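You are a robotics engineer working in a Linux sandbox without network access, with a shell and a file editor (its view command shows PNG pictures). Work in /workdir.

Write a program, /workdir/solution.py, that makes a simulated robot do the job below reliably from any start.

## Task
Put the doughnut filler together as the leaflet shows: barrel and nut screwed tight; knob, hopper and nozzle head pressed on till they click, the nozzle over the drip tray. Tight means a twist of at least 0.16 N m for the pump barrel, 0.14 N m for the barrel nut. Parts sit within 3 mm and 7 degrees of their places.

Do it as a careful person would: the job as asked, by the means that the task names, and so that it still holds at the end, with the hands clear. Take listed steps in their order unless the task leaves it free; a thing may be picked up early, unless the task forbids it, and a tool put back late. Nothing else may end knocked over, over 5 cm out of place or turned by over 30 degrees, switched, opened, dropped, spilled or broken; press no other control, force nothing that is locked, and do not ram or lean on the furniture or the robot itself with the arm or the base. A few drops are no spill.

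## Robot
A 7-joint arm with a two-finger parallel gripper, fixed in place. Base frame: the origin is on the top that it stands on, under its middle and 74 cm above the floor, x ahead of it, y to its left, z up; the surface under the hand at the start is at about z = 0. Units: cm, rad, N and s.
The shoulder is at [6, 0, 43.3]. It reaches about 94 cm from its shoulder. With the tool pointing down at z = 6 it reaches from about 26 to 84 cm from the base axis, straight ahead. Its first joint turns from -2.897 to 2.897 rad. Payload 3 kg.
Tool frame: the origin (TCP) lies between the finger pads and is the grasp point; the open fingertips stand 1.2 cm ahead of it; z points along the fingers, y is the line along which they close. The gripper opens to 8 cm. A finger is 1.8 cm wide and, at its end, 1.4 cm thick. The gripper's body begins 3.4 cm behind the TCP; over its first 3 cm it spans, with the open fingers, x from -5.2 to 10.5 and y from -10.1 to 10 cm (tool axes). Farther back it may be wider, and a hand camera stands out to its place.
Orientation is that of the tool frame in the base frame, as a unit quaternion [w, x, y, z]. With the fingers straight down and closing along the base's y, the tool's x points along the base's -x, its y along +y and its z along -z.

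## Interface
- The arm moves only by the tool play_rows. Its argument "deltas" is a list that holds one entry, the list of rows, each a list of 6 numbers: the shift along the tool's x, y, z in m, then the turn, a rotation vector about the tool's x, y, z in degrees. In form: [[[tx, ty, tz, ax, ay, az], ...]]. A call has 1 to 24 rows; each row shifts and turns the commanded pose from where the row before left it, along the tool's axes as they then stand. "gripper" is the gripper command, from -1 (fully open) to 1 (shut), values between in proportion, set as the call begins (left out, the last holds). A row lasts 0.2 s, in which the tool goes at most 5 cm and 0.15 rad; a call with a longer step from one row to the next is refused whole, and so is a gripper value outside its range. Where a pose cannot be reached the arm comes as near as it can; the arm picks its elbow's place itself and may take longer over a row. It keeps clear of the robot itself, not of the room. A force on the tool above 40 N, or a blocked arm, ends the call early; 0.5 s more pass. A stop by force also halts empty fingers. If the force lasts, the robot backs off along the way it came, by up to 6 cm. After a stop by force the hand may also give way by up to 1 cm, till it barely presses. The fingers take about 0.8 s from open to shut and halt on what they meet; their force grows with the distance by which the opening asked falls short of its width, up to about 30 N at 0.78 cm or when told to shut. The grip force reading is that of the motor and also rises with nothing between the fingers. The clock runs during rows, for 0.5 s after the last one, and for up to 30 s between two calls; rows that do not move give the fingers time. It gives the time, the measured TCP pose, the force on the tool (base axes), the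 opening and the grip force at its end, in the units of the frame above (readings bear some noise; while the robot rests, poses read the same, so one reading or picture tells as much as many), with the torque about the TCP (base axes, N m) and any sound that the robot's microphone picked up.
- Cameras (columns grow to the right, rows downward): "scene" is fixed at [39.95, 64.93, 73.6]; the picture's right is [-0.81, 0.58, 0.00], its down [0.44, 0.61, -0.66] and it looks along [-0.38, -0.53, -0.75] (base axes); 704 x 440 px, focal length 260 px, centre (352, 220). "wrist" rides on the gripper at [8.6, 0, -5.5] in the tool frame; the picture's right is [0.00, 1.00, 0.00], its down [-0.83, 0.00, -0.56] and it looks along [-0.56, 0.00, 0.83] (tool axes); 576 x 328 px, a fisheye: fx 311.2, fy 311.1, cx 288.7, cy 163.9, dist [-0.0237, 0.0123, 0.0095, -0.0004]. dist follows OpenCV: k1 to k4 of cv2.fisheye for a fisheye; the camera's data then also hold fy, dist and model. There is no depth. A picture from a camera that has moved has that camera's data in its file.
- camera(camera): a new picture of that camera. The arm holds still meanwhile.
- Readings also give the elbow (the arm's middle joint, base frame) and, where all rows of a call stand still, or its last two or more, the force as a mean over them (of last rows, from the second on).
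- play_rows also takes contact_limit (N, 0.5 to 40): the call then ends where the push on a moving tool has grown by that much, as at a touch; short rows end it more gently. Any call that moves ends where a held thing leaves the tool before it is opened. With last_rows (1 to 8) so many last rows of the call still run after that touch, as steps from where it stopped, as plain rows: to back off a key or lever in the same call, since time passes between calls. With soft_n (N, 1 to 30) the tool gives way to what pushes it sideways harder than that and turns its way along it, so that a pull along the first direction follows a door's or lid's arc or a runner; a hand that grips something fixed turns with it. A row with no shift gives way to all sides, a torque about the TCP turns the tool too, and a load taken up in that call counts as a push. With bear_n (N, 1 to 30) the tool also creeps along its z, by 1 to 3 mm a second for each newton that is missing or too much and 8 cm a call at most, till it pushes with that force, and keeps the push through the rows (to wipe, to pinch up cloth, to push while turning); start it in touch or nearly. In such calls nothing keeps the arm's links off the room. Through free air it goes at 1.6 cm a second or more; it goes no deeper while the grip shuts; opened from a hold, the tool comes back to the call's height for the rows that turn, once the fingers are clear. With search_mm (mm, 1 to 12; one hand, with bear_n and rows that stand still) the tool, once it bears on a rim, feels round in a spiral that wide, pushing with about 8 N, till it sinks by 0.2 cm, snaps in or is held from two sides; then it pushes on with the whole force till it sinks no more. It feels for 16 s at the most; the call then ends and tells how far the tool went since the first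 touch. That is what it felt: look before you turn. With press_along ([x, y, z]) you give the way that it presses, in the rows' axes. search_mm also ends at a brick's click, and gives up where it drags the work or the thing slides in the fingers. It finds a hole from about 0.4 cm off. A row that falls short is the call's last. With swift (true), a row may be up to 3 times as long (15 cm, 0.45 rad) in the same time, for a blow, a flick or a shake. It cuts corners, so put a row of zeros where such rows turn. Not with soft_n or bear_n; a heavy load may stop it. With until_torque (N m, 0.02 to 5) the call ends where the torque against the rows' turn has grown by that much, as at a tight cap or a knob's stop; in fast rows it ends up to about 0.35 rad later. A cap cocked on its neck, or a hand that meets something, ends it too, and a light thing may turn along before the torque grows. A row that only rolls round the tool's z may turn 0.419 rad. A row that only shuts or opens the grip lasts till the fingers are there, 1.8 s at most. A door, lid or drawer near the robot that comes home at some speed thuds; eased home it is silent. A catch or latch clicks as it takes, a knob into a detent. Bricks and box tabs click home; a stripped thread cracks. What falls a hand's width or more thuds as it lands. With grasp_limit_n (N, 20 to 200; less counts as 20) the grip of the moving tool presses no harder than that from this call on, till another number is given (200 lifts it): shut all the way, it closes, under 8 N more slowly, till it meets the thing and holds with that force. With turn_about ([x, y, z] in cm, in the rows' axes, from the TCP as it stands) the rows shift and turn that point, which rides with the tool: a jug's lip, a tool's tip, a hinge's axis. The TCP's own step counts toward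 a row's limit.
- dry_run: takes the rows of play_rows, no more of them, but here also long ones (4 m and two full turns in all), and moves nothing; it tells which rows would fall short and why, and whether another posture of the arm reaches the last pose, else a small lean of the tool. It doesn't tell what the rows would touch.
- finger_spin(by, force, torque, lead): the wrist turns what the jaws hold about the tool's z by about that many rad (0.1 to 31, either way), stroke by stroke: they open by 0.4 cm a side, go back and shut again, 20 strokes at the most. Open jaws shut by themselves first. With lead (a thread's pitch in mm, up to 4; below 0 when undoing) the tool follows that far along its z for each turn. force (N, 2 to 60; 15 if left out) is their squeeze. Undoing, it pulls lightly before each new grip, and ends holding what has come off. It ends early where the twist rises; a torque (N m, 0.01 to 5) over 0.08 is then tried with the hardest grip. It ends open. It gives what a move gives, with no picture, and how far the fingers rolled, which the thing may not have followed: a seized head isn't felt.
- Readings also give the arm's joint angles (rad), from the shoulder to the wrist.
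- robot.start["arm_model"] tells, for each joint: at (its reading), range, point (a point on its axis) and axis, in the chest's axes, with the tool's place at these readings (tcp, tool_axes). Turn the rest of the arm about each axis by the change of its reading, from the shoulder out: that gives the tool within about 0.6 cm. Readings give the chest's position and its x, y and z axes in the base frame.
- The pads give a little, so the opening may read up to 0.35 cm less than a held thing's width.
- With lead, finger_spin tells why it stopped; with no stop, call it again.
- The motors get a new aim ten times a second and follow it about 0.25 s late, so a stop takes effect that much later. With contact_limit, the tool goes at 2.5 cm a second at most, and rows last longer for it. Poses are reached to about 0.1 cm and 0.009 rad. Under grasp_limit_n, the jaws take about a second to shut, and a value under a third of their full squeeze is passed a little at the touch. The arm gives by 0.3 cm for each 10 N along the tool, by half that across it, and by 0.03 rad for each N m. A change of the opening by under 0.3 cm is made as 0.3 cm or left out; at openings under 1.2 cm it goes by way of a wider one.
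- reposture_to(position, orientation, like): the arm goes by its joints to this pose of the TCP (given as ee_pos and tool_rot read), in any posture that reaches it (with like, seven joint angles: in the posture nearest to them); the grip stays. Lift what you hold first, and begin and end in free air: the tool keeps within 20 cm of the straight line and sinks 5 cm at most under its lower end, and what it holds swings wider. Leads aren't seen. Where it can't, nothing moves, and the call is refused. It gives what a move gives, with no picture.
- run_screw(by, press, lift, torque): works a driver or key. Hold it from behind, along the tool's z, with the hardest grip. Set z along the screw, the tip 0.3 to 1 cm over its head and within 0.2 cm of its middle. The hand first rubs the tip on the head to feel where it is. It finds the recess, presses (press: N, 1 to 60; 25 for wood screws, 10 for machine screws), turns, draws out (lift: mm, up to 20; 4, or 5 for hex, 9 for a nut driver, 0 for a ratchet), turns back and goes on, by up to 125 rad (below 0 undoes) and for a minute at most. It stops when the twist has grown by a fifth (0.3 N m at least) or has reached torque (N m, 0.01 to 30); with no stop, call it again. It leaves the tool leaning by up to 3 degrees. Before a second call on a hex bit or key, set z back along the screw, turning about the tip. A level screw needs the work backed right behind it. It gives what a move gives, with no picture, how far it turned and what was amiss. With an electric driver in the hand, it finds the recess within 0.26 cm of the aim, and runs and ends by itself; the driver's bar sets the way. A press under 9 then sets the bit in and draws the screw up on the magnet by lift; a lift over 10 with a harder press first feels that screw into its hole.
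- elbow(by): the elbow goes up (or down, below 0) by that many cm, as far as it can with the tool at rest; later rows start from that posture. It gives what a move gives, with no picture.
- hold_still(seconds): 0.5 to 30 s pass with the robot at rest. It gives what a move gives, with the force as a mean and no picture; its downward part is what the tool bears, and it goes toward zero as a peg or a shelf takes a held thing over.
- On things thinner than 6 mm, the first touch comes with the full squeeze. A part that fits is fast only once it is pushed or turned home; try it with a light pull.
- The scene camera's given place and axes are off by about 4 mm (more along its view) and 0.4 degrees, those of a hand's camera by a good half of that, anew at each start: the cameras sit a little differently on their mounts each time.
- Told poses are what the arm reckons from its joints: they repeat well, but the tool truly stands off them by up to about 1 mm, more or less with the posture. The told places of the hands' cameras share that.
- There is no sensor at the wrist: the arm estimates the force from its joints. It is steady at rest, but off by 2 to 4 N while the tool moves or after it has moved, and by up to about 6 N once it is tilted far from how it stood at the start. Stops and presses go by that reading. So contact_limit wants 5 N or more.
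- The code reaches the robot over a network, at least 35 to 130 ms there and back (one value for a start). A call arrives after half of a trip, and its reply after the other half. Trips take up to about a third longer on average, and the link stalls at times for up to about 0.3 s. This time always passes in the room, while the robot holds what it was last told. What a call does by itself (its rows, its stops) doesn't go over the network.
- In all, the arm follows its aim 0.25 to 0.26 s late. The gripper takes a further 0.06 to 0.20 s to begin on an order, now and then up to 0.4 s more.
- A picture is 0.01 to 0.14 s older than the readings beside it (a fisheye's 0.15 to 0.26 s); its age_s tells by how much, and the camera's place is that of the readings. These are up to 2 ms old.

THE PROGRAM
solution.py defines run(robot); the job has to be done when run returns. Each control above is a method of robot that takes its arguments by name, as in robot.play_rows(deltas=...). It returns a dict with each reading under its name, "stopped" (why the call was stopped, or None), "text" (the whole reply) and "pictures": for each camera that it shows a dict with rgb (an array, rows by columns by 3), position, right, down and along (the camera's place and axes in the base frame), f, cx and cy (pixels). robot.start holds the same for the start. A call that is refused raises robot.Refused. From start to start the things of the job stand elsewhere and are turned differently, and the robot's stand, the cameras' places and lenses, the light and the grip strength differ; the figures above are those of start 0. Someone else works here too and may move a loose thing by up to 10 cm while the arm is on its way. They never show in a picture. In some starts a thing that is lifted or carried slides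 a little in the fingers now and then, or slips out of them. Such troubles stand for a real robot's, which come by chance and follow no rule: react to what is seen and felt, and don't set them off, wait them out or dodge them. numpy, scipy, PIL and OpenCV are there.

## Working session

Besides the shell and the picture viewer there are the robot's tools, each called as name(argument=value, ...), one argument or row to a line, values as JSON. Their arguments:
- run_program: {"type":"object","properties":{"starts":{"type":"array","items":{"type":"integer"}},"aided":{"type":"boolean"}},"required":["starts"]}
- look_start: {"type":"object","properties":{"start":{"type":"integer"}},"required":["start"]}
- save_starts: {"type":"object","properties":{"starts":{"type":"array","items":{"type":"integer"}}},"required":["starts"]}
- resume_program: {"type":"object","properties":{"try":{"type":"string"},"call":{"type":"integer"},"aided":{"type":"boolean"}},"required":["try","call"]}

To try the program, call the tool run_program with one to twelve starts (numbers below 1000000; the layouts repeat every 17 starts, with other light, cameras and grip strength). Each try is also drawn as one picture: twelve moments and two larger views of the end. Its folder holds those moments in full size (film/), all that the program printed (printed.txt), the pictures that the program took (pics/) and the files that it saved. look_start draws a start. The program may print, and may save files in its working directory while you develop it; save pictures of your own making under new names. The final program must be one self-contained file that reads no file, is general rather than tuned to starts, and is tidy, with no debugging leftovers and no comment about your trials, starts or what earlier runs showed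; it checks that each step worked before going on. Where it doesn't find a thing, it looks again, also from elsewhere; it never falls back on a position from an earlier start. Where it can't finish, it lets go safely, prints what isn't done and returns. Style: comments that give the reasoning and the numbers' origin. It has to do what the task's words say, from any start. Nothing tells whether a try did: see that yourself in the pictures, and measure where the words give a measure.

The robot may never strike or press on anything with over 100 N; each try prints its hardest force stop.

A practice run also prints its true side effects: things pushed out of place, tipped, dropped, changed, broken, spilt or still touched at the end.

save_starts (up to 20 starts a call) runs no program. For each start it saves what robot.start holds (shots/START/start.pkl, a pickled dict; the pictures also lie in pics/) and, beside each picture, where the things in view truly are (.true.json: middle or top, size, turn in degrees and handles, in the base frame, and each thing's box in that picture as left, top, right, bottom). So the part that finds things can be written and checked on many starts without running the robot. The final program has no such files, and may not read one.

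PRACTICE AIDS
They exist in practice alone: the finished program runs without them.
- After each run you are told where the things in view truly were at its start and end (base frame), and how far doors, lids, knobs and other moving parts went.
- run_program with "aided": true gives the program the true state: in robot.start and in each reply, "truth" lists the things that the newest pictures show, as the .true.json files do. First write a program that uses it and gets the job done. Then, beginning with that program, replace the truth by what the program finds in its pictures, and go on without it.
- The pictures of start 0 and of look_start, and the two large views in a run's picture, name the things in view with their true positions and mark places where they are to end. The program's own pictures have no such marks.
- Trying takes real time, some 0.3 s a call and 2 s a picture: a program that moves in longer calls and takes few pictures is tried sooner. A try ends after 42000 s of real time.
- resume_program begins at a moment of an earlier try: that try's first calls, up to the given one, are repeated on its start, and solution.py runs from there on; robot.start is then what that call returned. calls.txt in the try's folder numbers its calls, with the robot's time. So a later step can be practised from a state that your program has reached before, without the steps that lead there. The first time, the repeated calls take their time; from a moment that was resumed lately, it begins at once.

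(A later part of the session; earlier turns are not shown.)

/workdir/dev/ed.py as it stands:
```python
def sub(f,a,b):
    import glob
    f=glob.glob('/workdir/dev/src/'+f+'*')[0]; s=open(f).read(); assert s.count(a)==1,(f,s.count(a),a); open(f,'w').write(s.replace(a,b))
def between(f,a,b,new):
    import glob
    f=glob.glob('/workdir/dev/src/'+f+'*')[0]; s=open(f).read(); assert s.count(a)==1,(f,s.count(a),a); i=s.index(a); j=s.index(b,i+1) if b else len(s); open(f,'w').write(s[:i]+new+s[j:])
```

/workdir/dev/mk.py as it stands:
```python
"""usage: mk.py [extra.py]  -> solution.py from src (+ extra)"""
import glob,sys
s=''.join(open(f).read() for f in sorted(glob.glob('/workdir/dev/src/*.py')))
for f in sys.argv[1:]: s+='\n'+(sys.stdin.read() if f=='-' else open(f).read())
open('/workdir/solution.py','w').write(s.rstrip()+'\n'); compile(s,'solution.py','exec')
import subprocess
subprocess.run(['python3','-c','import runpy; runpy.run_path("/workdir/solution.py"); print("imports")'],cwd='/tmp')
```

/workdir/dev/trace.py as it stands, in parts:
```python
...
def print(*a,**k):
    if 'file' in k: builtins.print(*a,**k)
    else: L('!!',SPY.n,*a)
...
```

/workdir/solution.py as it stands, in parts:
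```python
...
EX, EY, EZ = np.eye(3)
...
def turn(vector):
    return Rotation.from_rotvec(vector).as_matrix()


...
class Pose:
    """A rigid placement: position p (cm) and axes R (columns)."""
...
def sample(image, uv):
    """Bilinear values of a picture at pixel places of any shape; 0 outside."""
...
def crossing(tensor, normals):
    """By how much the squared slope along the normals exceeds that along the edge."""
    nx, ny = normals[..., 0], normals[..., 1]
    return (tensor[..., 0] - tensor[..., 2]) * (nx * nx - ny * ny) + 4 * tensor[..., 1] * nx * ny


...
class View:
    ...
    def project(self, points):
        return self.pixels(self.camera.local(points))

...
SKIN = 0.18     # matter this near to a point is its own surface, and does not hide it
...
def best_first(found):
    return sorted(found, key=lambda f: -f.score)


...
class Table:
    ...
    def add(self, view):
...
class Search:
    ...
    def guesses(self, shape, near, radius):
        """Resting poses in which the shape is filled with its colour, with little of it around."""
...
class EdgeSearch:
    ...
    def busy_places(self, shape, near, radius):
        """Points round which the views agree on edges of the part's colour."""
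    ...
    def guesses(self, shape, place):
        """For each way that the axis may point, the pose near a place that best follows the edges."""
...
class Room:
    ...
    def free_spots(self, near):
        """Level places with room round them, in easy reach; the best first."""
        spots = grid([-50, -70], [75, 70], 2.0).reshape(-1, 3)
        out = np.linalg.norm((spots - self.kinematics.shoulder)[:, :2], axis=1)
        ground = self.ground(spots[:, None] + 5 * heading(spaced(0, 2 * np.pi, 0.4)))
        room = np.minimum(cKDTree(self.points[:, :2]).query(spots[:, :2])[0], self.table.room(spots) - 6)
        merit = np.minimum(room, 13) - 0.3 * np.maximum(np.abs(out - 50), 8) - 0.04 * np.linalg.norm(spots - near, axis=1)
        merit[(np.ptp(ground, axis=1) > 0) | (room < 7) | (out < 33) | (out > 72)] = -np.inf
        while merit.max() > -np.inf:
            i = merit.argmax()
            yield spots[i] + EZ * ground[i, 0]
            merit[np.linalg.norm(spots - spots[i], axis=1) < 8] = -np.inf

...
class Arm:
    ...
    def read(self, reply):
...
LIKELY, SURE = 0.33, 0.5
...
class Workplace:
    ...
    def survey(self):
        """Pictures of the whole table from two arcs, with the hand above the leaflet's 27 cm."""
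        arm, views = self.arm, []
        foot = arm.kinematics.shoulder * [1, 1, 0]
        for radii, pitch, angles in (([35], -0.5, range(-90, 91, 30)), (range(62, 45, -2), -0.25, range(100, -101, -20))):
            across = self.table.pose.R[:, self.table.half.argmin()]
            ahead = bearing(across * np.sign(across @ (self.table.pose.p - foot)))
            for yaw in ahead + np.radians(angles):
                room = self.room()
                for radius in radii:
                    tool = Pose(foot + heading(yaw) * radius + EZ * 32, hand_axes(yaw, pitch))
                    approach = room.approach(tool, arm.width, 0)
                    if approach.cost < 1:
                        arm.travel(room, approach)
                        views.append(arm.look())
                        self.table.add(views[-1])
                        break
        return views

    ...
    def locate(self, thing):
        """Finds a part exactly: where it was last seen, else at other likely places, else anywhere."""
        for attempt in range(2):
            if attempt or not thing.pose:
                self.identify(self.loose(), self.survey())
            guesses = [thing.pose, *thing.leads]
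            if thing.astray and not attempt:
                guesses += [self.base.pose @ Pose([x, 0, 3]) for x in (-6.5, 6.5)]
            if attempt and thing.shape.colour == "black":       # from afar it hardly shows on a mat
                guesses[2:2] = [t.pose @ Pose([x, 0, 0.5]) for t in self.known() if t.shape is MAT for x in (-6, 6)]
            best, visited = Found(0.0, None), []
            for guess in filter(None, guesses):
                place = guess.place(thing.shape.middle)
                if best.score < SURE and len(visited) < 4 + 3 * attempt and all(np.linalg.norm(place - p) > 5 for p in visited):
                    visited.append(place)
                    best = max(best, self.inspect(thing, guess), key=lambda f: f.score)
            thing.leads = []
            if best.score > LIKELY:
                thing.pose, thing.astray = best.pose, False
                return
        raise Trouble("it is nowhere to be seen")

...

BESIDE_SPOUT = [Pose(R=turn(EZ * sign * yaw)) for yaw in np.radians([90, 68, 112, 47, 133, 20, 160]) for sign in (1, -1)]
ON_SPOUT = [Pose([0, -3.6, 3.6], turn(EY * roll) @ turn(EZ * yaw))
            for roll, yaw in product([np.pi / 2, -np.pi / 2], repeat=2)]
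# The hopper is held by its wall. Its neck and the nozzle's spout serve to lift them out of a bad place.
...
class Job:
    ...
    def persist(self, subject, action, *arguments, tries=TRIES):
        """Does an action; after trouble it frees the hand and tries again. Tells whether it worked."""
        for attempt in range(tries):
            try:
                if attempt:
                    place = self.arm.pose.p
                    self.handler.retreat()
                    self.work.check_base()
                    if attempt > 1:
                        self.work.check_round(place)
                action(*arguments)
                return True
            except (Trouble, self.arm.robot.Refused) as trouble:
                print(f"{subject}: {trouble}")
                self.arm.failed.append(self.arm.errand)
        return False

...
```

```bash
cd /workdir; cat dev/src/d_shapes.py dev/src/e_fit.py dev/src/f_find.py | cut -c1-135
```

```text
# ------------------------------------------------------------------ shapes

SKIN = 0.18     # matter this near to a point is its own surface, and does not hide it


def divided(polygon, count=12):
    """A closed polygon with each side cut into count pieces."""
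    return np.linspace(polygon, np.roll(polygon, -1, 0), count, endpoint=False, axis=1).reshape(-1, 3)


class Lathe:
    """A stack of hollow cones: rows of (z0, z1, r0, r1, bore, material)."""

    def __init__(self, rows, pose=Pose(), bevel=0.01):
        self.rows, self.pose, self.rims = rows, pose, []
        self.middle = EZ * (rows[0][0] + rows[-1][1]) / 2
        self.reach = np.hypot(rows[-1][1] - self.middle[2], max(max(row[2:4]) for row in rows))
        none = (0, 0, 0, 0, np.inf, None)
        for below, above in zip([none] + rows, rows + [none]):
            z = above[0] if above[5] else below[1]
            # A broken edge shows at the middle of its bevel.
            if below[3] != above[2]:
                self.rims.append((z + bevel * np.sign(above[2] - below[3]), max(below[3], above[2]) - bevel))
                self.rims.append((z, min(below[3], above[2])))
            elif below[4] == above[4] or below[5] != above[5]:
                self.rims.append((z, above[2]))
            if below[4] != above[4] and min(below[4], above[4]) > 0 and (below[5], above[5]) != ("clear",) * 2:
                self.rims.append((z + bevel * np.sign(below[4] - above[4]), min(below[4], above[4]) + bevel))

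    def edges(self, eye, step):
        """Points and tangents of the rims and of the side lines as seen from eye."""
        points, tangents = [], []
        for z0, z1, r0, r1, _, _ in self.rows:
            slope = (r1 - r0) / (z1 - z0)
            grazing = (r0 + slope * (eye[2] - z0)) / (np.hypot(*eye[:2]) + 1e-9)
            if abs(grazing) < 1:
                z = spaced(0, z1 - z0, step / max(0.2, np.hypot(*unit(eye - EZ * z0)[:2])))[:, None]
                for out in heading(bearing(eye) + np.arccos(grazing) * np.array([-1, 1])):
                    points.append(out * (r0 + slope * z) + EZ * (z0 + z))
                    tangents.append(np.tile(unit(out * slope + EZ), (len(z), 1)))
        for z, r in self.rims:
            if r > 0:
                around = spaced(0, 2 * np.pi, step / r)
                points.append(heading(around) * r + EZ * z)
                tangents.append(heading(around + np.pi / 2))
        return np.vstack(points), np.vstack(tangents)

    def faces(self):
        """Point sets whose convex outlines add up to the silhouette."""
        circle = heading(spaced(0, 2 * np.pi, 0.25))
        return [np.vstack([circle * r0 + EZ * z0, circle * r1 + EZ * z1]) for z0, z1, r0, r1, _, _ in self.rows]

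    def hides(self, points, eye):
        """Which points have opaque matter between them and the eye."""
        rays = unit(eye - points)
        ends = ((self.middle - points) * rays).sum(1) + [[-self.reach], [self.reach]]
        way = np.geomspace(*np.clip(ends, SKIN, np.linalg.norm(eye - points, axis=1)), 20, axis=1)
        x, y, z = np.moveaxis(points[:, None] + rays[:, None] * way[..., None], 2, 0)
        r = np.hypot(x, y)
        inside = np.zeros(r.shape, bool)
        for z0, z1, r0, r1, bore, material in self.rows:
            if material not in ("clear", "wire"):
                outer = r0 + (z - z0) * (r1 - r0) / (z1 - z0)
                inside |= (z > z0) & (z < z1) & (r < outer - 0.02) & (r > bore + 0.02)
        return inside.any(1)

    def surface(self, step):
        """Points on the outside, with their materials."""
        patches = []
        for i, (z0, z1, r0, r1, bore, material) in enumerate(self.rows):
            below = self.rows[i - 1][3] if i else bore
            above = self.rows[i + 1][2] if i + 1 < len(self.rows) else bore
            side = np.linspace(0, 1, 2 + int(np.hypot(z1 - z0, r1 - r0) / step))
            rings = [(z0 + t * (z1 - z0), r0 + t * (r1 - r0)) for t in side]
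            rings += [(z, r) for z, inner, outer in ((z0, below, r0), (z1, above, r1))
                      if outer > inner + 0.25 for r in spaced(inner, outer, step)]
            patches += [(heading(spaced(0, 2 * np.pi, step / r)) * r + EZ * z, material)
                        for z, r in rings]
        return patches


class Block:
    """A box between two corners."""

    def __init__(self, low, high, material, pose=Pose()):
        self.ends, self.material, self.pose = np.array([low, high], float), material, pose

    def edges(self, eye, step):
        points, tangents = [], []
        for k, along in enumerate(np.eye(3)):
            run = spaced(0, self.ends[1, k] - self.ends[0, k], 3 * step)[:, None] * along
            for corner in box_corners(self.ends[None])[0][CORNERS[:, k] == 0]:
                points.append(corner + run)
                tangents.append(np.tile(along, (len(run), 1)))
        return np.vstack(points), np.vstack(tangents)

    def faces(self):
        """The six faces' borders, finely divided since the fisheye bends them."""
        corners = box_corners(self.ends[None])[0]
        return [divided(corners[CORNERS[:, k] == side][[0, 1, 3, 2]]) for k in range(3) for side in (0, 1)]

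    def hides(self, points, eye):
        ways = (self.ends[:, None] - points) / (unit(eye - points) + 1e-9)
        return np.maximum(ways.min(0).max(1), SKIN) < np.minimum(ways.max(0).min(1), np.linalg.norm(eye - points, axis=1))

    def surface(self, step):
        lines = [np.linspace(a, b, 2 + int((b - a) / step)) for a, b in self.ends.T]
        points = np.stack(np.meshgrid(*lines), -1).reshape(-1, 3)
        return [(points[(points[:, None] == self.ends).any((1, 2))], self.material)]


class Shape:
    """A thing's form. Parts have their origin under their axis, z up as assembled."""

    def __init__(self, name, colour, *pieces, step=0.5, lies=(), symmetric=False):
        """lies: the turns (degrees) from upright in which it also rests; symmetric: ends alike."""
        self.name, self.colour, self.pieces, self.symmetric = name, colour, pieces, symmetric
        self.round = len(pieces) == 1 and isinstance(pieces[0], Lathe)
        self.rests = [turn(np.radians(vector)) for vector in [(0, 0, 0), *lies]]
        self.faces = [piece.pose.place(face) for piece in pieces for face in piece.faces()]
        patches = [(piece.pose.place(points), material)
                   for piece in pieces for points, material in piece.surface(step)]
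        self.cloud = np.vstack([points for points, _ in patches])
        self.materials = np.concatenate([[material] * len(points) for points, material in patches])
        self.tree = cKDTree(self.cloud)
        self.height = self.cloud[:, 2].max()
        self.middle = EZ * self.height / 2
        self.reach = np.linalg.norm(self.cloud - self.middle, axis=1).max()

    def resting(self, R, spot):
        """The pose, turned by R, that has the middle over spot and the lowest point at its height."""
        return Pose(spot - (R @ self.middle) * [1, 1, 0] - EZ * (self.cloud @ R[2]).min(), R)

    def in_sight(self, points, eye):
        """Which of these points the shape's matter leaves visible from eye."""
        return ~np.any([piece.hides(piece.pose.local(points), piece.pose.local(eye)) for piece in self.pieces], 0)

    def edges(self, eye, step):
        points, tangents = [], []
        for piece in self.pieces:
            p, t = piece.edges(piece.pose.local(eye), step)
            points.append(piece.pose.place(p))
            tangents.append(t @ piece.pose.R.T)
        points, tangents = np.vstack(points), np.vstack(tangents)
        seen = self.in_sight(points, eye)
        return points[seen], tangents[seen]


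# All sizes (cm) were measured in close pictures of the hand's camera.
VALVE = Shape("valve", "pale",
              Lathe([(0, 1.65, 0.82, 0.82, 0, "white"), (1.65, 3.6, 0.6, 0.6, 0, "white")]),
              step=0.3, lies=[(0, 91, 0), (0, 180, 0)])
SEAL = Shape("seal ring", "blue", Lathe([(0, 0.9, 2.3, 2.3, 1.55, "blue")]),
             step=0.4, lies=[(0, 90, 0)], symmetric=True)
BARREL = Shape("pump barrel", "pale",
               Lathe([(0, 1.6, 1.98, 1.98, 1.5, "steel"), (1.6, 7.25, 1.8, 1.8, 1.52, "milky"),
                      (7.25, 8.5, 1.85, 1.85, 1.52, "steel")]),
               lies=[(0, 91, 0), (0, 180, 0)])
SPRING = Shape("spring", "pale", Lathe([(0, 5.1, 1.18, 1.18, 0, "wire")], bevel=0.08),
               step=0.4, lies=[(0, 90, 0)], symmetric=True)
PISTON = Shape("piston", "pale",
               Lathe([(0, 1.95, 1.42, 1.42, 0, "white"), (1.95, 8.0, 0.57, 0.57, 0, "steel"),
                      (8.0, 9.0, 0.38, 0.38, 0, "steel")]),
               step=0.4, lies=[(0, 98, 0)])
NUT = Shape("barrel nut", "black",
            Lathe([(0, 1.0, 2.48, 2.48, 1.9, "black"), (1.0, 1.6, 2.48, 2.48, 0.63, "black")]),
            lies=[(0, 90, 0), (0, 180, 0)])
DOSE = Shape("dose ring", "red", Lathe([(0, 1.2, 1.3, 1.3, 0.63, "red")]),
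             step=0.3, lies=[(0, 90, 0)], symmetric=True)
KNOB = Shape("pump knob", "black",
             Lathe([(0, 1.45, 1.13, 1.13, 0.4, "black"), (1.45, 2.4, 1.9, 1.9, 0, "black"),
                    (2.4, 2.9, 1.9, 1.3, 0, "black")]),
             step=0.4, lies=[(0, 64, 0), (0, 180, 0)])
HOPPER = Shape("hopper", "pale",
               Lathe([(0, 1.4, 2.1, 2.1, 1.55, "steel"), (1.4, 2.9, 2.1, 2.1, 0.92, "steel"),
                      (2.9, 8.3, 2.1, 5.03, 1.9, "clear"), (8.3, 11.0, 5.03, 5.03, 4.78, "clear")]),
               lies=[(0, 70, 0), (0, 180, 0)])
NOZZLE = Shape("nozzle head", "pale",
               Lathe([(0, 2.9, 2.13, 2.13, 1.55, "steel"), (2.9, 4.1, 2.13, 2.13, 0, "steel"),
                      (4.1, 4.6, 2.13, 1.62, 0, "steel")]),
               Lathe([(2.0, 7.85, 0.36, 0.26, 0, "steel")], Pose([0, 0, 3.6], turn(EX * np.pi / 2))),
               lies=[(30, 0, 0), (0, 90, 0), (0, -90, 0), (0, 180, 0)])
LID = Shape("hopper lid", "pale",
            Lathe([(0, 0.8, 4.65, 4.65, 0, "white"), (0.8, 1.1, 5.2, 5.2, 0, "white"),
                   (1.1, 3.3, 1.0, 1.0, 0, "white")]))

DECK, STUB_TOP = 5.2, 7.4       # the tops of the base's block and of its two valve stubs
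INLET, PUMP, OUTLET = (np.array([x, 3.5, DECK]) for x in (-8.6, 2.0, 10.0))
BASE = Shape("filler base", "pale",
             Block([-13.47, -7.97, 0.8], [13.47, 7.97, 1.18], "steel"),
             Block([-12.44, 0.07, 1.18], [12.44, 6.93, DECK], "steel"),
             Block([6.7, -7.45, 1.18], [13.3, -0.8, 2.15], "black"),
             Lathe([(0, 2.2, 1.5, 1.5, 0.87, "steel")], Pose(INLET)),
             Lathe([(0, 1.35, 1.3, 1.3, 0.46, "steel")], Pose(PUMP)),
             Lathe([(0, 2.2, 1.5, 1.5, 0.87, "steel")], Pose(OUTLET)), step=0.8)
LEAFLET = Shape("leaflet", "pale",
                Block([-21, 0, 0], [21, 0.3, 30.2], "white", Pose([0, -9.65, 0.2], turn(-EX * 0.52))),
                Block([-21, -9.4, 0], [21, 9.65, 0.2], "white"), step=1.2)
MAT = Shape("drying mat", "dark", Block([-12.5, -13.5, 0], [12.5, 13.5, 0.5], "rubber"), step=1.2)
# The robot's own stand in the base frame: plate, pedestal, the column under the shoulder (as wide
# as the robot takes it to be), and the camera pole on the plate's corner.
PLATE = Block([-21, -13.5, 7.3], [14.2, 21.5, 10], "black")
STAND = Shape("stand", "black", PLATE,
              Lathe([(0, 7.5, 12.5, 12.5, 0, "steel"), (7.5, 20, 10, 10, 0, "white")]),
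              Lathe([(10, 13, 7.5, 9.5, 0, "white"), (13, 45, 9.5, 9.5, 0, "white")], Pose([6, 0, 0])),
              Lathe([(10, 12, 4.5, 4.5, 0, "black"), (12, 75, 2.6, 2.6, 0, "black")], Pose([-17.5, 17, 0])),
              step=1.5)


# ------------------------------------------------- fitting shapes to edges

Outline = namedtuple("Outline", "points uv normals pull")
# spread: how far (cm, rad) the guess may plausibly be off along and about the axes.
Sighting = namedtuple("Sighting", "shape guess views spread axes", defaults=[np.eye(3)])


def outline(shape, pose, view, screened=True):
    """The shape's visible edges in a view; pull is the pixels across the edge per cm of shift."""
    step = np.clip(3 / view.scale(pose.place(shape.middle)), shape.reach / 60, 0.5)
    points, tangents = shape.edges(pose.local(view.camera.p), step)
    points, tangents = pose.place(points), tangents @ pose.R.T
    uv = view.project(points)
    slope = (view.project(points[:, None] + 0.01 * np.eye(3)) - uv[:, None]) / 0.01
    normals = unit(np.einsum("nk,nkj->nj", tangents, slope))[:, ::-1] * [1, -1]
    keep = sample(view.open, uv[:, None] + normals[:, None] * [[-2], [2]]).min(1) > 0.99
    for screen in view.screens if screened else ():
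        keep &= screen.shape.in_sight(screen.pose.local(points), screen.pose.local(view.camera.p))
    return Outline(points[keep], uv[keep], normals[keep], np.einsum("nkj,nj->nk", slope, normals)[keep])


def share_in_sight(shape, pose, views):
    """The share of the shape's edges that the views' screens leave in sight."""
    left, whole = (sum(len(outline(shape, pose, v, screened).points) for v in views) for screened in (True, False))
    return left / (whole + 15)      # a mere handful of points tells nothing


def fit_together(sightings, reach, mount_spread):
    """Moves shapes onto the edges in their views; gives their poses and the camera mount's error.

    Each model edge is drawn toward the picture's edges under a bell that narrows from reach
    (cm) to a pixel, so that near edges win over strong ones.
    """
    poses, mount = [s.guess for s in sightings], Pose()
    prior = np.diag(1 / np.square(np.concatenate([s.spread for s in sightings] + [mount_spread])))
    told = {view: view.camera for s in sightings for view in s.views}
    total = np.zeros(len(prior))
    for width in (reach, reach / 2, reach / 5, 0):
        lines = []
        for k, (s, pose) in enumerate(zip(sightings, poses)):
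            middle, unknowns = pose.place(s.shape.middle), np.r_[6 * k:6 * k + 6, -6:0]
            for view in s.views:
                edge = outline(s.shape, pose, view)
                sigma = max(1.0, width * view.scale(middle) / 1.5)
                offsets = np.arange(-3 * sigma - 2, 3 * sigma + 2.1, 0.5 if sigma < 3 else 1.0)
                energy = view.edge_energy(edge.uv, edge.normals, offsets)
                if sigma > 1.5:     # while the bell is wide, all clear edges count alike
                    energy = energy / (1 + energy / 0.06 ** 2)
                pull = edge.pull @ view.camera.R
                J = np.hstack([edge.pull @ s.axes, np.cross(edge.points - middle, edge.pull) @ s.axes,
                               -pull, -np.cross(view.camera.local(edge.points), pull)])
                lines.append((unknowns, J, offsets, energy * (offsets[1] - offsets[0]), sigma))
        move = np.zeros(len(prior))
        for _ in range(7):
            A, b = prior.copy(), -prior @ total
            for unknowns, J, offsets, energy, sigma in lines:
                share = energy * np.exp(-0.5 * ((offsets - (J @ move[unknowns])[:, None]) / sigma) ** 2)
                mass = share.sum(1) + 1e-12
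                # Contrast under 4 % a pixel may be grain; neighbours err alike, so count a third.
                weighted = J.T * (mass / (mass + 0.04 ** 2) / (3 * sigma ** 2))
                A[np.ix_(unknowns, unknowns)] += weighted @ J
                b[unknowns] += weighted @ (share @ offsets / mass)
            move = np.linalg.solve(A, b)
        total += move
        poses = [pose.turned(turn(s.axes @ m[3:]), pose.place(s.shape.middle)).shifted(s.axes @ m[:3])
                 for s, pose, m in zip(sightings, poses, move.reshape(-1, 6))]
        mount = mount @ Pose(move[-6:-3], turn(move[-3:]))
        for view, camera in told.items():
            view.camera = camera @ mount
    for view, camera in told.items():
        view.camera = camera
    return poses, mount


def fit(shape, guess, views, spread, reach=0.5, axes=np.eye(3)):
    return fit_together([Sighting(shape, guess, views, spread, axes)], reach, [1e-6] * 6)[0][0]


def edge_match(shape, pose, views):
    """The share of the shape's edges that the views show where they should be."""
    found = [np.zeros(1)]
    for view in views:
        edge = outline(shape, pose, view)
        energy = view.edge_energy(edge.uv, edge.normals, np.array([-0.7, 0, 0.7])).max(1)
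        found.append(ramp(np.sqrt(energy), 0.015, 0.06))
    return np.concatenate(found).mean()


def fit_height(shape, pose, views, low, high):
    """How well the views show a shape on the upright line through pose, and how far above pose."""
    rises = sorted(np.arange(low, high + 0.05, 0.1), key=lambda z: -edge_match(shape, pose.shifted(EZ * z), views))
    fits = [fit(shape, pose.shifted(EZ * z), views, [0.015, 0.015, 0.2, 0.003, 0.003, 0.02], 0.25)
            for z in [0.0, *rises[:4]]]
    return max((edge_match(shape, f, views), f.p[2] - pose.p[2]) for f in fits)


# ---------------------------------------------------------- finding things

Found = namedtuple("Found", "score pose")
SLICE = 1.5     # height of a layer of the search grid


def best_first(found):
    return sorted(found, key=lambda f: -f.score)


def grid(low, high, cell):
    """Points of the table's plane between two corners."""
    x, y = np.meshgrid(np.arange(low[0], high[0], cell), np.arange(low[1], high[1], cell), indexing="ij")
    return np.stack([x, y, 0.0 * x], -1)


class Table:
    """The rectangle round the wood that the views show at z = 0."""

    def __init__(self, view, hand):
        self.points = grid([-65, -110], [125, 110], 1.0)    # all that the arm reaches, and a little more
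        self.wood = np.linalg.norm((self.points - hand)[..., :2], axis=-1) < 3      # the hand starts over it
        self.add(view)

    def add(self, view):
        self.wood |= sample(view.colours["wood"] * view.open, view.project(self.points)) > 0.6
        wood = cv2.morphologyEx(self.wood.astype(np.uint8), cv2.MORPH_OPEN, np.ones((3, 3)))
        count, labels, stats, _ = cv2.connectedComponentsWithStats(grown(wood, 5))     # things cut it apart
        if count < 2:
            raise Trouble("no table is in sight")
        top = (labels == 1 + np.argmax(stats[1:, cv2.CC_STAT_AREA])) & (wood > 0)
        middle, size, degrees = cv2.minAreaRect(self.points[top][:, :2].astype(np.float32))
        self.pose, self.half = Pose([*middle, 0], turn(EZ * np.radians(degrees))), np.array(size) / 2
        self.border = divided(self.pose.place(np.array([[1, 1, 0], [1, -1, 0], [-1, -1, 0], [-1, 1, 0]])
                                              * [*(self.half - 1.5), 0]), 30)

    def room(self, points):
        """How far inside the table's edge the points are."""
        return (self.half - np.abs(self.pose.local(points)[..., :2])).min(-1)


class Search:
    """Looks for shapes in what the views show of the table beside the things already known."""

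    def __init__(self, views, table, known):
        self.views, self.table = views, table
        self.unclaimed = {v: v.open * v.region([table.border], convex=False) for v in views}
        for shape, pose in known:
            self.claim(shape, pose)

    def claim(self, shape, pose):
        for view in self.views:
            margin = min(8, 1 + 0.3 * view.scale(pose.place(shape.middle)))
            self.unclaimed[view] = self.unclaimed[view] * (1 - grown(view.silhouette(shape, pose), margin))

    def colour_at(self, colour, points):
        """How much of this colour the views agree on at the points: high inside a thing."""
        total = np.zeros(points.shape[:-1] + (2,))
        for view, mask in self.unclaimed.items():
            total += sample(np.dstack([view.colours[colour] * mask, mask]), view.project(points))
        return total[..., 0] / (total[..., 1] + 0.2)

    def guesses(self, shape, near, radius):
        """Resting poses in which the shape is filled with its colour, with little of it around."""
        cell = max(0.4, shape.reach / 11)
        pad = shape.reach + 5 * cell + 1
        plane = grid(near - radius - pad, near + radius + pad, cell)
        inside = (self.table.room(plane) > 1) & (np.linalg.norm((plane - near)[..., :2], axis=-1) < radius)
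        tinted = np.zeros(inside.shape, bool)
        coarse = inside & (np.indices(inside.shape) % 2 == 0).all(0)
        tinted[coarse] = self.colour_at(shape.colour, plane[coarse] + EZ * min(4, shape.height * 0.6)) > 0.25
        spots = np.argwhere(inside & (grown(tinted, 4) > 0))
        if not len(spots):
            return []
        layers = (np.arange(2 * shape.reach // SLICE + 1) + 0.6) * SLICE
        layers = layers[layers < max(np.ptp(shape.cloud @ R[2]) for R in shape.rests) + SLICE]
        volume, needed = np.zeros(inside.shape + layers.shape, np.float32), grown(tinted, pad / cell + 4) > 0
        volume[needed] = self.colour_at(shape.colour, plane[needed][:, None] + EZ * layers[:, None])
        poses = []
        for rest in shape.rests:
            core, halo = self.stencil(shape, rest, cell)
            yaws = [0.0] if shape.round and abs(rest[2, 2]) > 0.99 else spaced(0, 2 * np.pi, 2 * cell / shape.reach)
            scores = []
            for yaw in yaws:
                means = []
                for points in (core, halo):
                    cells = np.floor(points @ turn(EZ * yaw).T / [cell, cell, SLICE] + [0.5, 0.5, 0]).astype(int)
                    steps = np.array(volume.strides) // volume.itemsize
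                    means.append(volume.ravel()[(spots @ steps[:2])[:, None] + cells @ steps].mean(1))
                scores.append(means[0] - means[1])
            scores, places = np.array(scores), plane[tuple(spots.T)]
            floor = max(0.06, 0.4 * scores.max())
            for _ in range(5 if len(yaws) == 1 else 8):
                i, j = np.unravel_index(scores.argmax(), scores.shape)
                if scores[i, j] < floor:
                    break
                poses.append(shape.resting(turn(EZ * yaws[i]) @ rest, places[j] + 0.25 * EZ * (shape.reach < 10)))
                scores[np.ix_(np.abs(wrap(yaws - np.float64(yaws[i]))) < 0.7,
                              np.linalg.norm(places - places[j], axis=1) < 4 * cell)] = 0
        return poses

    @staticmethod
    def stencil(shape, rest, cell):
        """Points in a resting shape, and points beside it."""
        chance = np.random.default_rng(0)
        body = shape.resting(rest, np.zeros(3)).place(shape.cloud)
        coloured = (shape.materials != "black") | (shape.colour == "black")
        halo = chance.choice(body, 1500) + heading(chance.uniform(0, 2 * np.pi, 1500)) * (0.4 + 2 * cell)
        halo = halo[cKDTree(body[:, :2]).query(halo[:, :2])[0] > 2 * cell]
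        halo = np.vstack([halo[:60], body[~coloured][::12]])
        return chance.choice(body[coloured], 80) * [0.85, 0.85, 0.95], halo

    def showing(self, shape, pose, most=5):
        """The nearest views that show most of the shape."""
        points = pose.place(shape.cloud[::7])
        share = {v: sample(v.open if shape.reach > 10 else m, v.project(points)).mean() for v, m in self.unclaimed.items()}
        ranked = sorted(self.views, key=lambda v: -share[v] * v.scale(pose.p))
        return [v for v in ranked[:most] if share[v] > 0.35]

    def score(self, shape, pose):
        """0 to 1: the edges are where they should be, the colour is right and ends at the outline."""
        views, inner, outer = self.showing(shape, pose), [], []
        coloured = (shape.materials != "black") | (shape.colour == "black")
        for view in views:
            colour, mask = view.colours[shape.colour], view.silhouette(shape, pose)
            seen = shape.cloud[coloured & shape.in_sight(shape.cloud, pose.local(view.camera.p))]
            uv = view.project(pose.place(seen))
            inner.append(sample(colour * self.unclaimed[view], uv).sum() / (sample(self.unclaimed[view], uv).sum() + 1))
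            band = (grown(mask, 2 + 0.5 * view.scale(pose.p)) - grown(mask, 1)) * self.unclaimed[view]
            outer.append((colour * band).sum() / (band.sum() + 1))
        if not views:
            return 0.0
        return edge_match(shape, pose, views) * np.sqrt(max(0, np.mean(inner) * (1 - np.mean(outer))))

    def refine(self, shape, guess, reach=0.8):
        """Fits a guess; parts may lean on a mat's edge, the big things lie flat."""
        lean, lift = (0.08, 0.3) if shape.reach < 10 else (0.003, 0.1)
        views = self.showing(shape, guess)
        pose = fit(shape, guess, views, [reach, reach, lift, lean, lean, 0.3], reach) if views else guess
        return Found(self.score(shape, pose), pose)

    def find(self, shape, near=None, radius=80.0):
        """Fitted candidates within radius of a point (or anywhere on the table), the best first."""
        near = self.table.pose.p if near is None else near
        guesses = self.guesses(shape, near, radius)
        found = best_first(self.refine(shape, guess, max(0.8, shape.reach / 7)) for guess in guesses)
        return best_first([best_first([f, self.refine(shape, f.pose, 0.5)])[0] for f in found[:3]] + found[3:])


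class EdgeSearch:
    """Looks for a part in any pose, also on top of like-coloured things, by its edges.

    The edges that the other things explain are struck from the views.
    """

    def __init__(self, views, others):
        self.views, self.edges = [copy(view) for view in views], {}
        for view in self.views:
            explained = np.zeros(view.open.shape, np.uint8)
            for thing in others:
                if thing.shape in (BASE, STAND):
                    columns, rows = outline(thing.shape, thing.pose, view).uv.round().astype(int).T
                    explained[rows, columns] = 1
                elif thing.shape is not MAT:
                    explained |= view.silhouette(thing.shape, thing.pose)
                else:       # only its ribs: a part in front of it keeps its outline
                    explained |= view.silhouette(MAT, thing.pose) & (1 - grown(view.colours["dark"] < 0.5, 6))
            view.screens = [t for t in others if t.shape is not MAT]
            view.tensor = view.tensor * (1 - grown(explained, 2)[..., None])
            # All edges with a contrast over 3 % a pixel count alike.
            energy = view.tensor[..., 0] + view.tensor[..., 2] + (0.03 * view.level) ** 2
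            self.edges[view] = view.tensor / energy[..., None]

    def busy_places(self, shape, near, radius):
        """Points round which the views agree on edges of the part's colour."""
        plane = grid(near - radius, near + radius, 0.7).reshape(-1, 3)
        points = np.vstack([plane + EZ * height for height in np.arange(0.7, 16, 0.7)])
        total = count = 0.0
        for view, edges in self.edges.items():
            busy = (edges[..., 0] + edges[..., 2]) * ramp(blur(view.colours[shape.colour], 3), 0.1, 0.3)
            seen = view.sees(points)
            for base in [t for t in view.screens if t.shape is BASE]:
                seen &= BASE.in_sight(base.pose.local(points), base.pose.local(view.camera.p))
            total += seen * np.sqrt(sample(blur(busy, 0.3 * shape.reach * view.scale(near)), view.project(points)))
            count += seen
        merit = total / np.maximum(count + 0.5, 3.5)
        for _ in range(8):
            place = points[merit.argmax()]
            merit[np.linalg.norm(points - place, axis=1) < 1.2 * shape.reach] = 0
            yield place

    def guesses(self, shape, place):
        """For each way that the axis may point, the pose near a place that best follows the edges."""
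        step = shape.reach / 5
        shifts = step * (np.indices((7, 7, 7)).reshape(3, -1).T - 3)
        blurred = {v: blur(self.edges[v], 0.5 * step * v.scale(place)) for v in self.views if v.sees(place)}
        for tilt in np.radians(range(0, 91 if shape.symmetric else 181, 18)):
            for yaw in spaced(0, 2 * np.pi, 0.35 / (np.sin(tilt) + 1e-3)):
                R = turn(EZ * yaw) @ turn(EY * tilt)
                pose, scores = Pose(place - R @ shape.middle, R), np.zeros(len(shifts))
                for view, tensor in blurred.items():
                    edge = outline(shape, pose, view, screened=False)
                    some = slice(None, None, 1 + len(edge.points) // 40)
                    met = crossing(sample(tensor, view.project(edge.points[some] + shifts[:, None])), edge.normals[some])
                    scores += np.sqrt(met.clip(0, 0.3)).sum(1) / (met.shape[1] + 3)
                yield Found(scores.max(), pose.shifted(shifts[scores.argmax()]))

    def refine(self, shape, pose):
        """Fits a guess; one that is mostly hidden, or of another colour, scores nothing."""
        views = self.views
        for reach in (shape.reach / 4, shape.reach / 6, 0.3):
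            pose = fit(shape, pose, views, [reach] * 3 + [0.15] * 3, reach)
            if not shape.round:
                pose = max(turned_about(pose, pose.axis, pose.p), key=lambda p: edge_match(shape, p, views))
        tint = max(sample(v.colours[shape.colour], v.project(pose.place(shape.cloud))).mean() for v in views)
        plain = ramp(share_in_sight(shape, pose, views), 0.3, 0.6) * ramp(tint, 0.2, 0.5)
        return Found(plain * edge_match(shape, pose, views), pose)

    def find(self, shape, near, radius):
        guesses = [guess for place in self.busy_places(shape, near, radius) for guess in best_first(self.guesses(shape, place))[:6]]
        return best_first(self.refine(shape, guess.pose) for guess in best_first(guesses)[:24])[0]
```

```bash
cd /workdir; grep -n -E '.{121,}' dev/src/*.py | cut -c1-60; python3 -m pyflakes --version; python3 -m pycodestyle --version; grep -n -A10 'keep = (np' dev/src/g_room.py
```

```text
dev/src/d_shapes.py:104:        return np.maximum(ways.min(0
dev/src/f_find.py:116:        share = {v: sample(v.open if s
dev/src/f_find.py:204:                    met = crossing(sam
dev/src/f_find.py:220:        guesses = [guess for place in 
dev/src/g_room.py:72:        merit = np.minimum(room, 13) - 
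dev/src/i_place.py:40:        for radii, pitch, angles in ((
dev/src/i_place.py:192:                if best.score < SURE 
dev/src/j_grip.py:43:BESIDE_SPOUT = [Pose(R=turn(EZ * sign *
50:            keep = (np.linalg.norm((self.points - work)[:, :2], axis=1) > 2.8) | (self.points[:, 2] < DECK + 0.1)
51-            self.points, self.margin = self.points[keep], self.margin[keep]
52-        self.tree = cKDTree(self.points)
53-
54-    def around(self, point, radius):
55-        near = self.tree.query_ball_point(point, radius + AMPLE + 1, return_sorted=False)
56-        return self.points[near], self.margin[near]
57-
58-    def ground(self, points):
59-        """The height of the table, mat or base under the points."""
60-        height = np.zeros(points.shape[:-1])
python3.13: No module named pyflakes
python3.13: No module named pycodestyle
```

```bash
cd /workdir; python3 - <<'E'
exec(open('dev/ed.py').read())
sub('d_sh','''        return np.maximum(ways.min(0).max(1), SKIN) < np.minimum(ways.max(0).min(1), np.linalg.norm(eye - points, axis=1))
''','''        enters, leaves = ways.min(0).max(1), ways.max(0).min(1)
        return np.maximum(enters, SKIN) < np.minimum(leaves, np.linalg.norm(eye - points, axis=1))
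''')
sub('f_find','''        share = {v: sample(v.open if shape.reach > 10 else m, v.project(points)).mean() for v, m in self.unclaimed.items()}
''','''        share = {view: sample(view.open if shape.reach > 10 else mask, view.project(points)).mean()
                 for view, mask in self.unclaimed.items()}
''')
sub('f_find','''                    met = crossing(sample(tensor, view.project(edge.points[some] + shifts[:, None])), edge.normals[some])
''','''                    uv = view.project(edge.points[some] + shifts[:, None])
                    met = crossing(sample(tensor, uv), edge.normals[some])
''')
sub('f_find','''        guesses = [guess for place in self.busy_places(shape, near, radius) for guess in best_first(self.guesses(shape, place))[:6]]
''','''        guesses = [guess for place in self.busy_places(shape, near, radius)
                   for guess in best_first(self.guesses(shape, place))[:6]]
''')
sub('g_room','''        merit = np.minimum(room, 13) - 0.3 * np.maximum(np.abs(out - 50), 8) - 0.04 * np.linalg.norm(spots - near, axis=1)
''','''        merit = np.minimum(room, 13) - 0.3 * np.maximum(np.abs(out - 50), 8)
        merit -= 0.04 * np.linalg.norm(spots - near, axis=1)
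''')
sub('i_place','''        for radii, pitch, angles in (([35], -0.5, range(-90, 91, 30)), (range(62, 45, -2), -0.25, range(100, -101, -20))):
''','''        inner, outer = ([35], -0.5, range(-90, 91, 30)), (range(62, 45, -2), -0.25, range(100, -101, -20))
        for radii, pitch, angles in (inner, outer):
''')
sub('i_place','''                if best.score < SURE and len(visited) < 4 + 3 * attempt and all(np.linalg.norm(place - p) > 5 for p in visited):
''','''                new = all(np.linalg.norm(place - p) > 5 for p in visited)
                if new and best.score < SURE and len(visited) < 4 + 3 * attempt:
''')
sub('j_grip','''BESIDE_SPOUT = [Pose(R=turn(EZ * sign * yaw)) for yaw in np.radians([90, 68, 112, 47, 133, 20, 160]) for sign in (1, -1)]
''','''BESIDE_SPOUT = [Pose(R=turn(EZ * sign * yaw))
                for yaw in np.radians([90, 68, 112, 47, 133, 20, 160]) for sign in (1, -1)]
''')
sub('k_job','''            except (Trouble, self.arm.robot.Refused) as trouble:
''','''            except (Trouble, self.arm.robot.Refused, ValueError) as trouble:    # the last: a fit without data
''')
E
python3 dev/mk.py; python3 - <<'E'
import ast,re,collections
s=open('/workdir/solution.py').read(); t=ast.parse(s)
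words=collections.Counter(re.findall(r'[A-Za-z_]\w*',s))
defs=set()
for n in ast.walk(t):
    if isinstance(n,(ast.FunctionDef,ast.ClassDef)): defs.add(n.name)
    if isinstance(n,ast.Name) and isinstance(n.ctx,ast.Store): defs.add(n.id)
    if isinstance(n,ast.Attribute) and isinstance(n.ctx,ast.Store): defs.add(n.attr)
    if isinstance(n,ast.alias): defs.add(n.asname or n.name)
    if isinstance(n,ast.arg): defs.add(n.arg)
print([d for d in defs if words[d]<2])
loads={n.attr for n in ast.walk(t) if isinstance(n,ast.Attribute) and isinstance(n.ctx,ast.Load)}
print([n.attr for n in ast.walk(t) if isinstance(n,ast.Attribute) and isinstance(n.ctx,ast.Store) and n.attr not in loads])
for f in ast.walk(t):
    if isinstance(f,ast.FunctionDef):
        st={n.id for n in ast.walk(f) if isinstance(n,ast.Name) and isinstance(n.ctx,ast.Store)}|{a.arg for a in f.args.args}
        ld={n.id for n in ast.walk(f) if isinstance(n,ast.Name) and isinstance(n.ctx,ast.Load)}
        if st-ld-{'_','self'}: print(f.name,st-ld)
print([i for i,l in enumerate(s.split('\n')) if len(l)>120], len(s.split('\n')))
E
python3 dev/mk.py dev/dbg.py dev/trace.py; cat dev/dbg.py | head -70
```

```text
imports
['__matmul__']
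[]
edges {'eye'}
[] 1963
imports
import pickle,time
np.set_printoptions(suppress=True,linewidth=200,precision=2)
LOG=open('log.txt','w'); PICS=[]
def L(*a): print(*a,file=LOG,flush=True)
class Spy:
    def __init__(s,r): s.r=r; s.start=r.start; s.Refused=r.Refused; s.o=r.start; s.tag=''; s.n=0; s.all=open('all.txt','w'); s.truth=[]
    def __getattr__(s,name):
        def f(**k):
            try: o=getattr(s.r,name)(**k)
            except s.Refused as e: print('  refused',name,e,file=s.all,flush=True); raise
            s.n+=1
            if name=='camera':
                w,*v=s.o['tool_rot']; p=dict(o['pictures'][k['camera']]); s.truth=o.get('truth') or []
                p.update(tag=s.tag,n=s.n,p=np.array(s.o['ee_pos']),R=Rotation.from_quat([*v,w]).as_matrix(),width=s.o['width'],q=np.array(s.o['joint angles']),truth=o.get('truth')); PICS.append(p)
                print(s.n,'camera',len(PICS)-1,s.tag,file=s.all,flush=True)
            elif 'ee_pos' in o:
                s.o=o; ex={a:b for a,b in o.items() if not a.startswith('stop') and a not in('text','clock','ee_pos','tool_rot','contact_force','moment','width','grasp_force','joint angles','elbow',"joints allow a turn about the tool's z of",'truth','pictures','chest position','chest axes','arm_model','mean force')}
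                s.line=f"t{o['clock']} p{o['ee_pos']} F{o['contact_force']} Mz{o['moment'][2]} w{o['width']}/{o['grasp_force']:.0f} {(o.get('stopped') or '').split('; the commanded')[0].replace('the force on the tool changed by as much as was asked','touch')} {ex or ''}"
                print(s.n,name[:6],{a:b for a,b in k.items() if a not in('deltas','position','orientation','like')} or '',s.line,'q',np.array(o['joint angles']),file=s.all,flush=True)
            return o
        return f
RUN=run
def run(robot):
    global SPY
    SPY=Spy(robot)
    try: job(SPY)
    finally: pickle.dump(PICS,open('pics.pkl','wb'))
```

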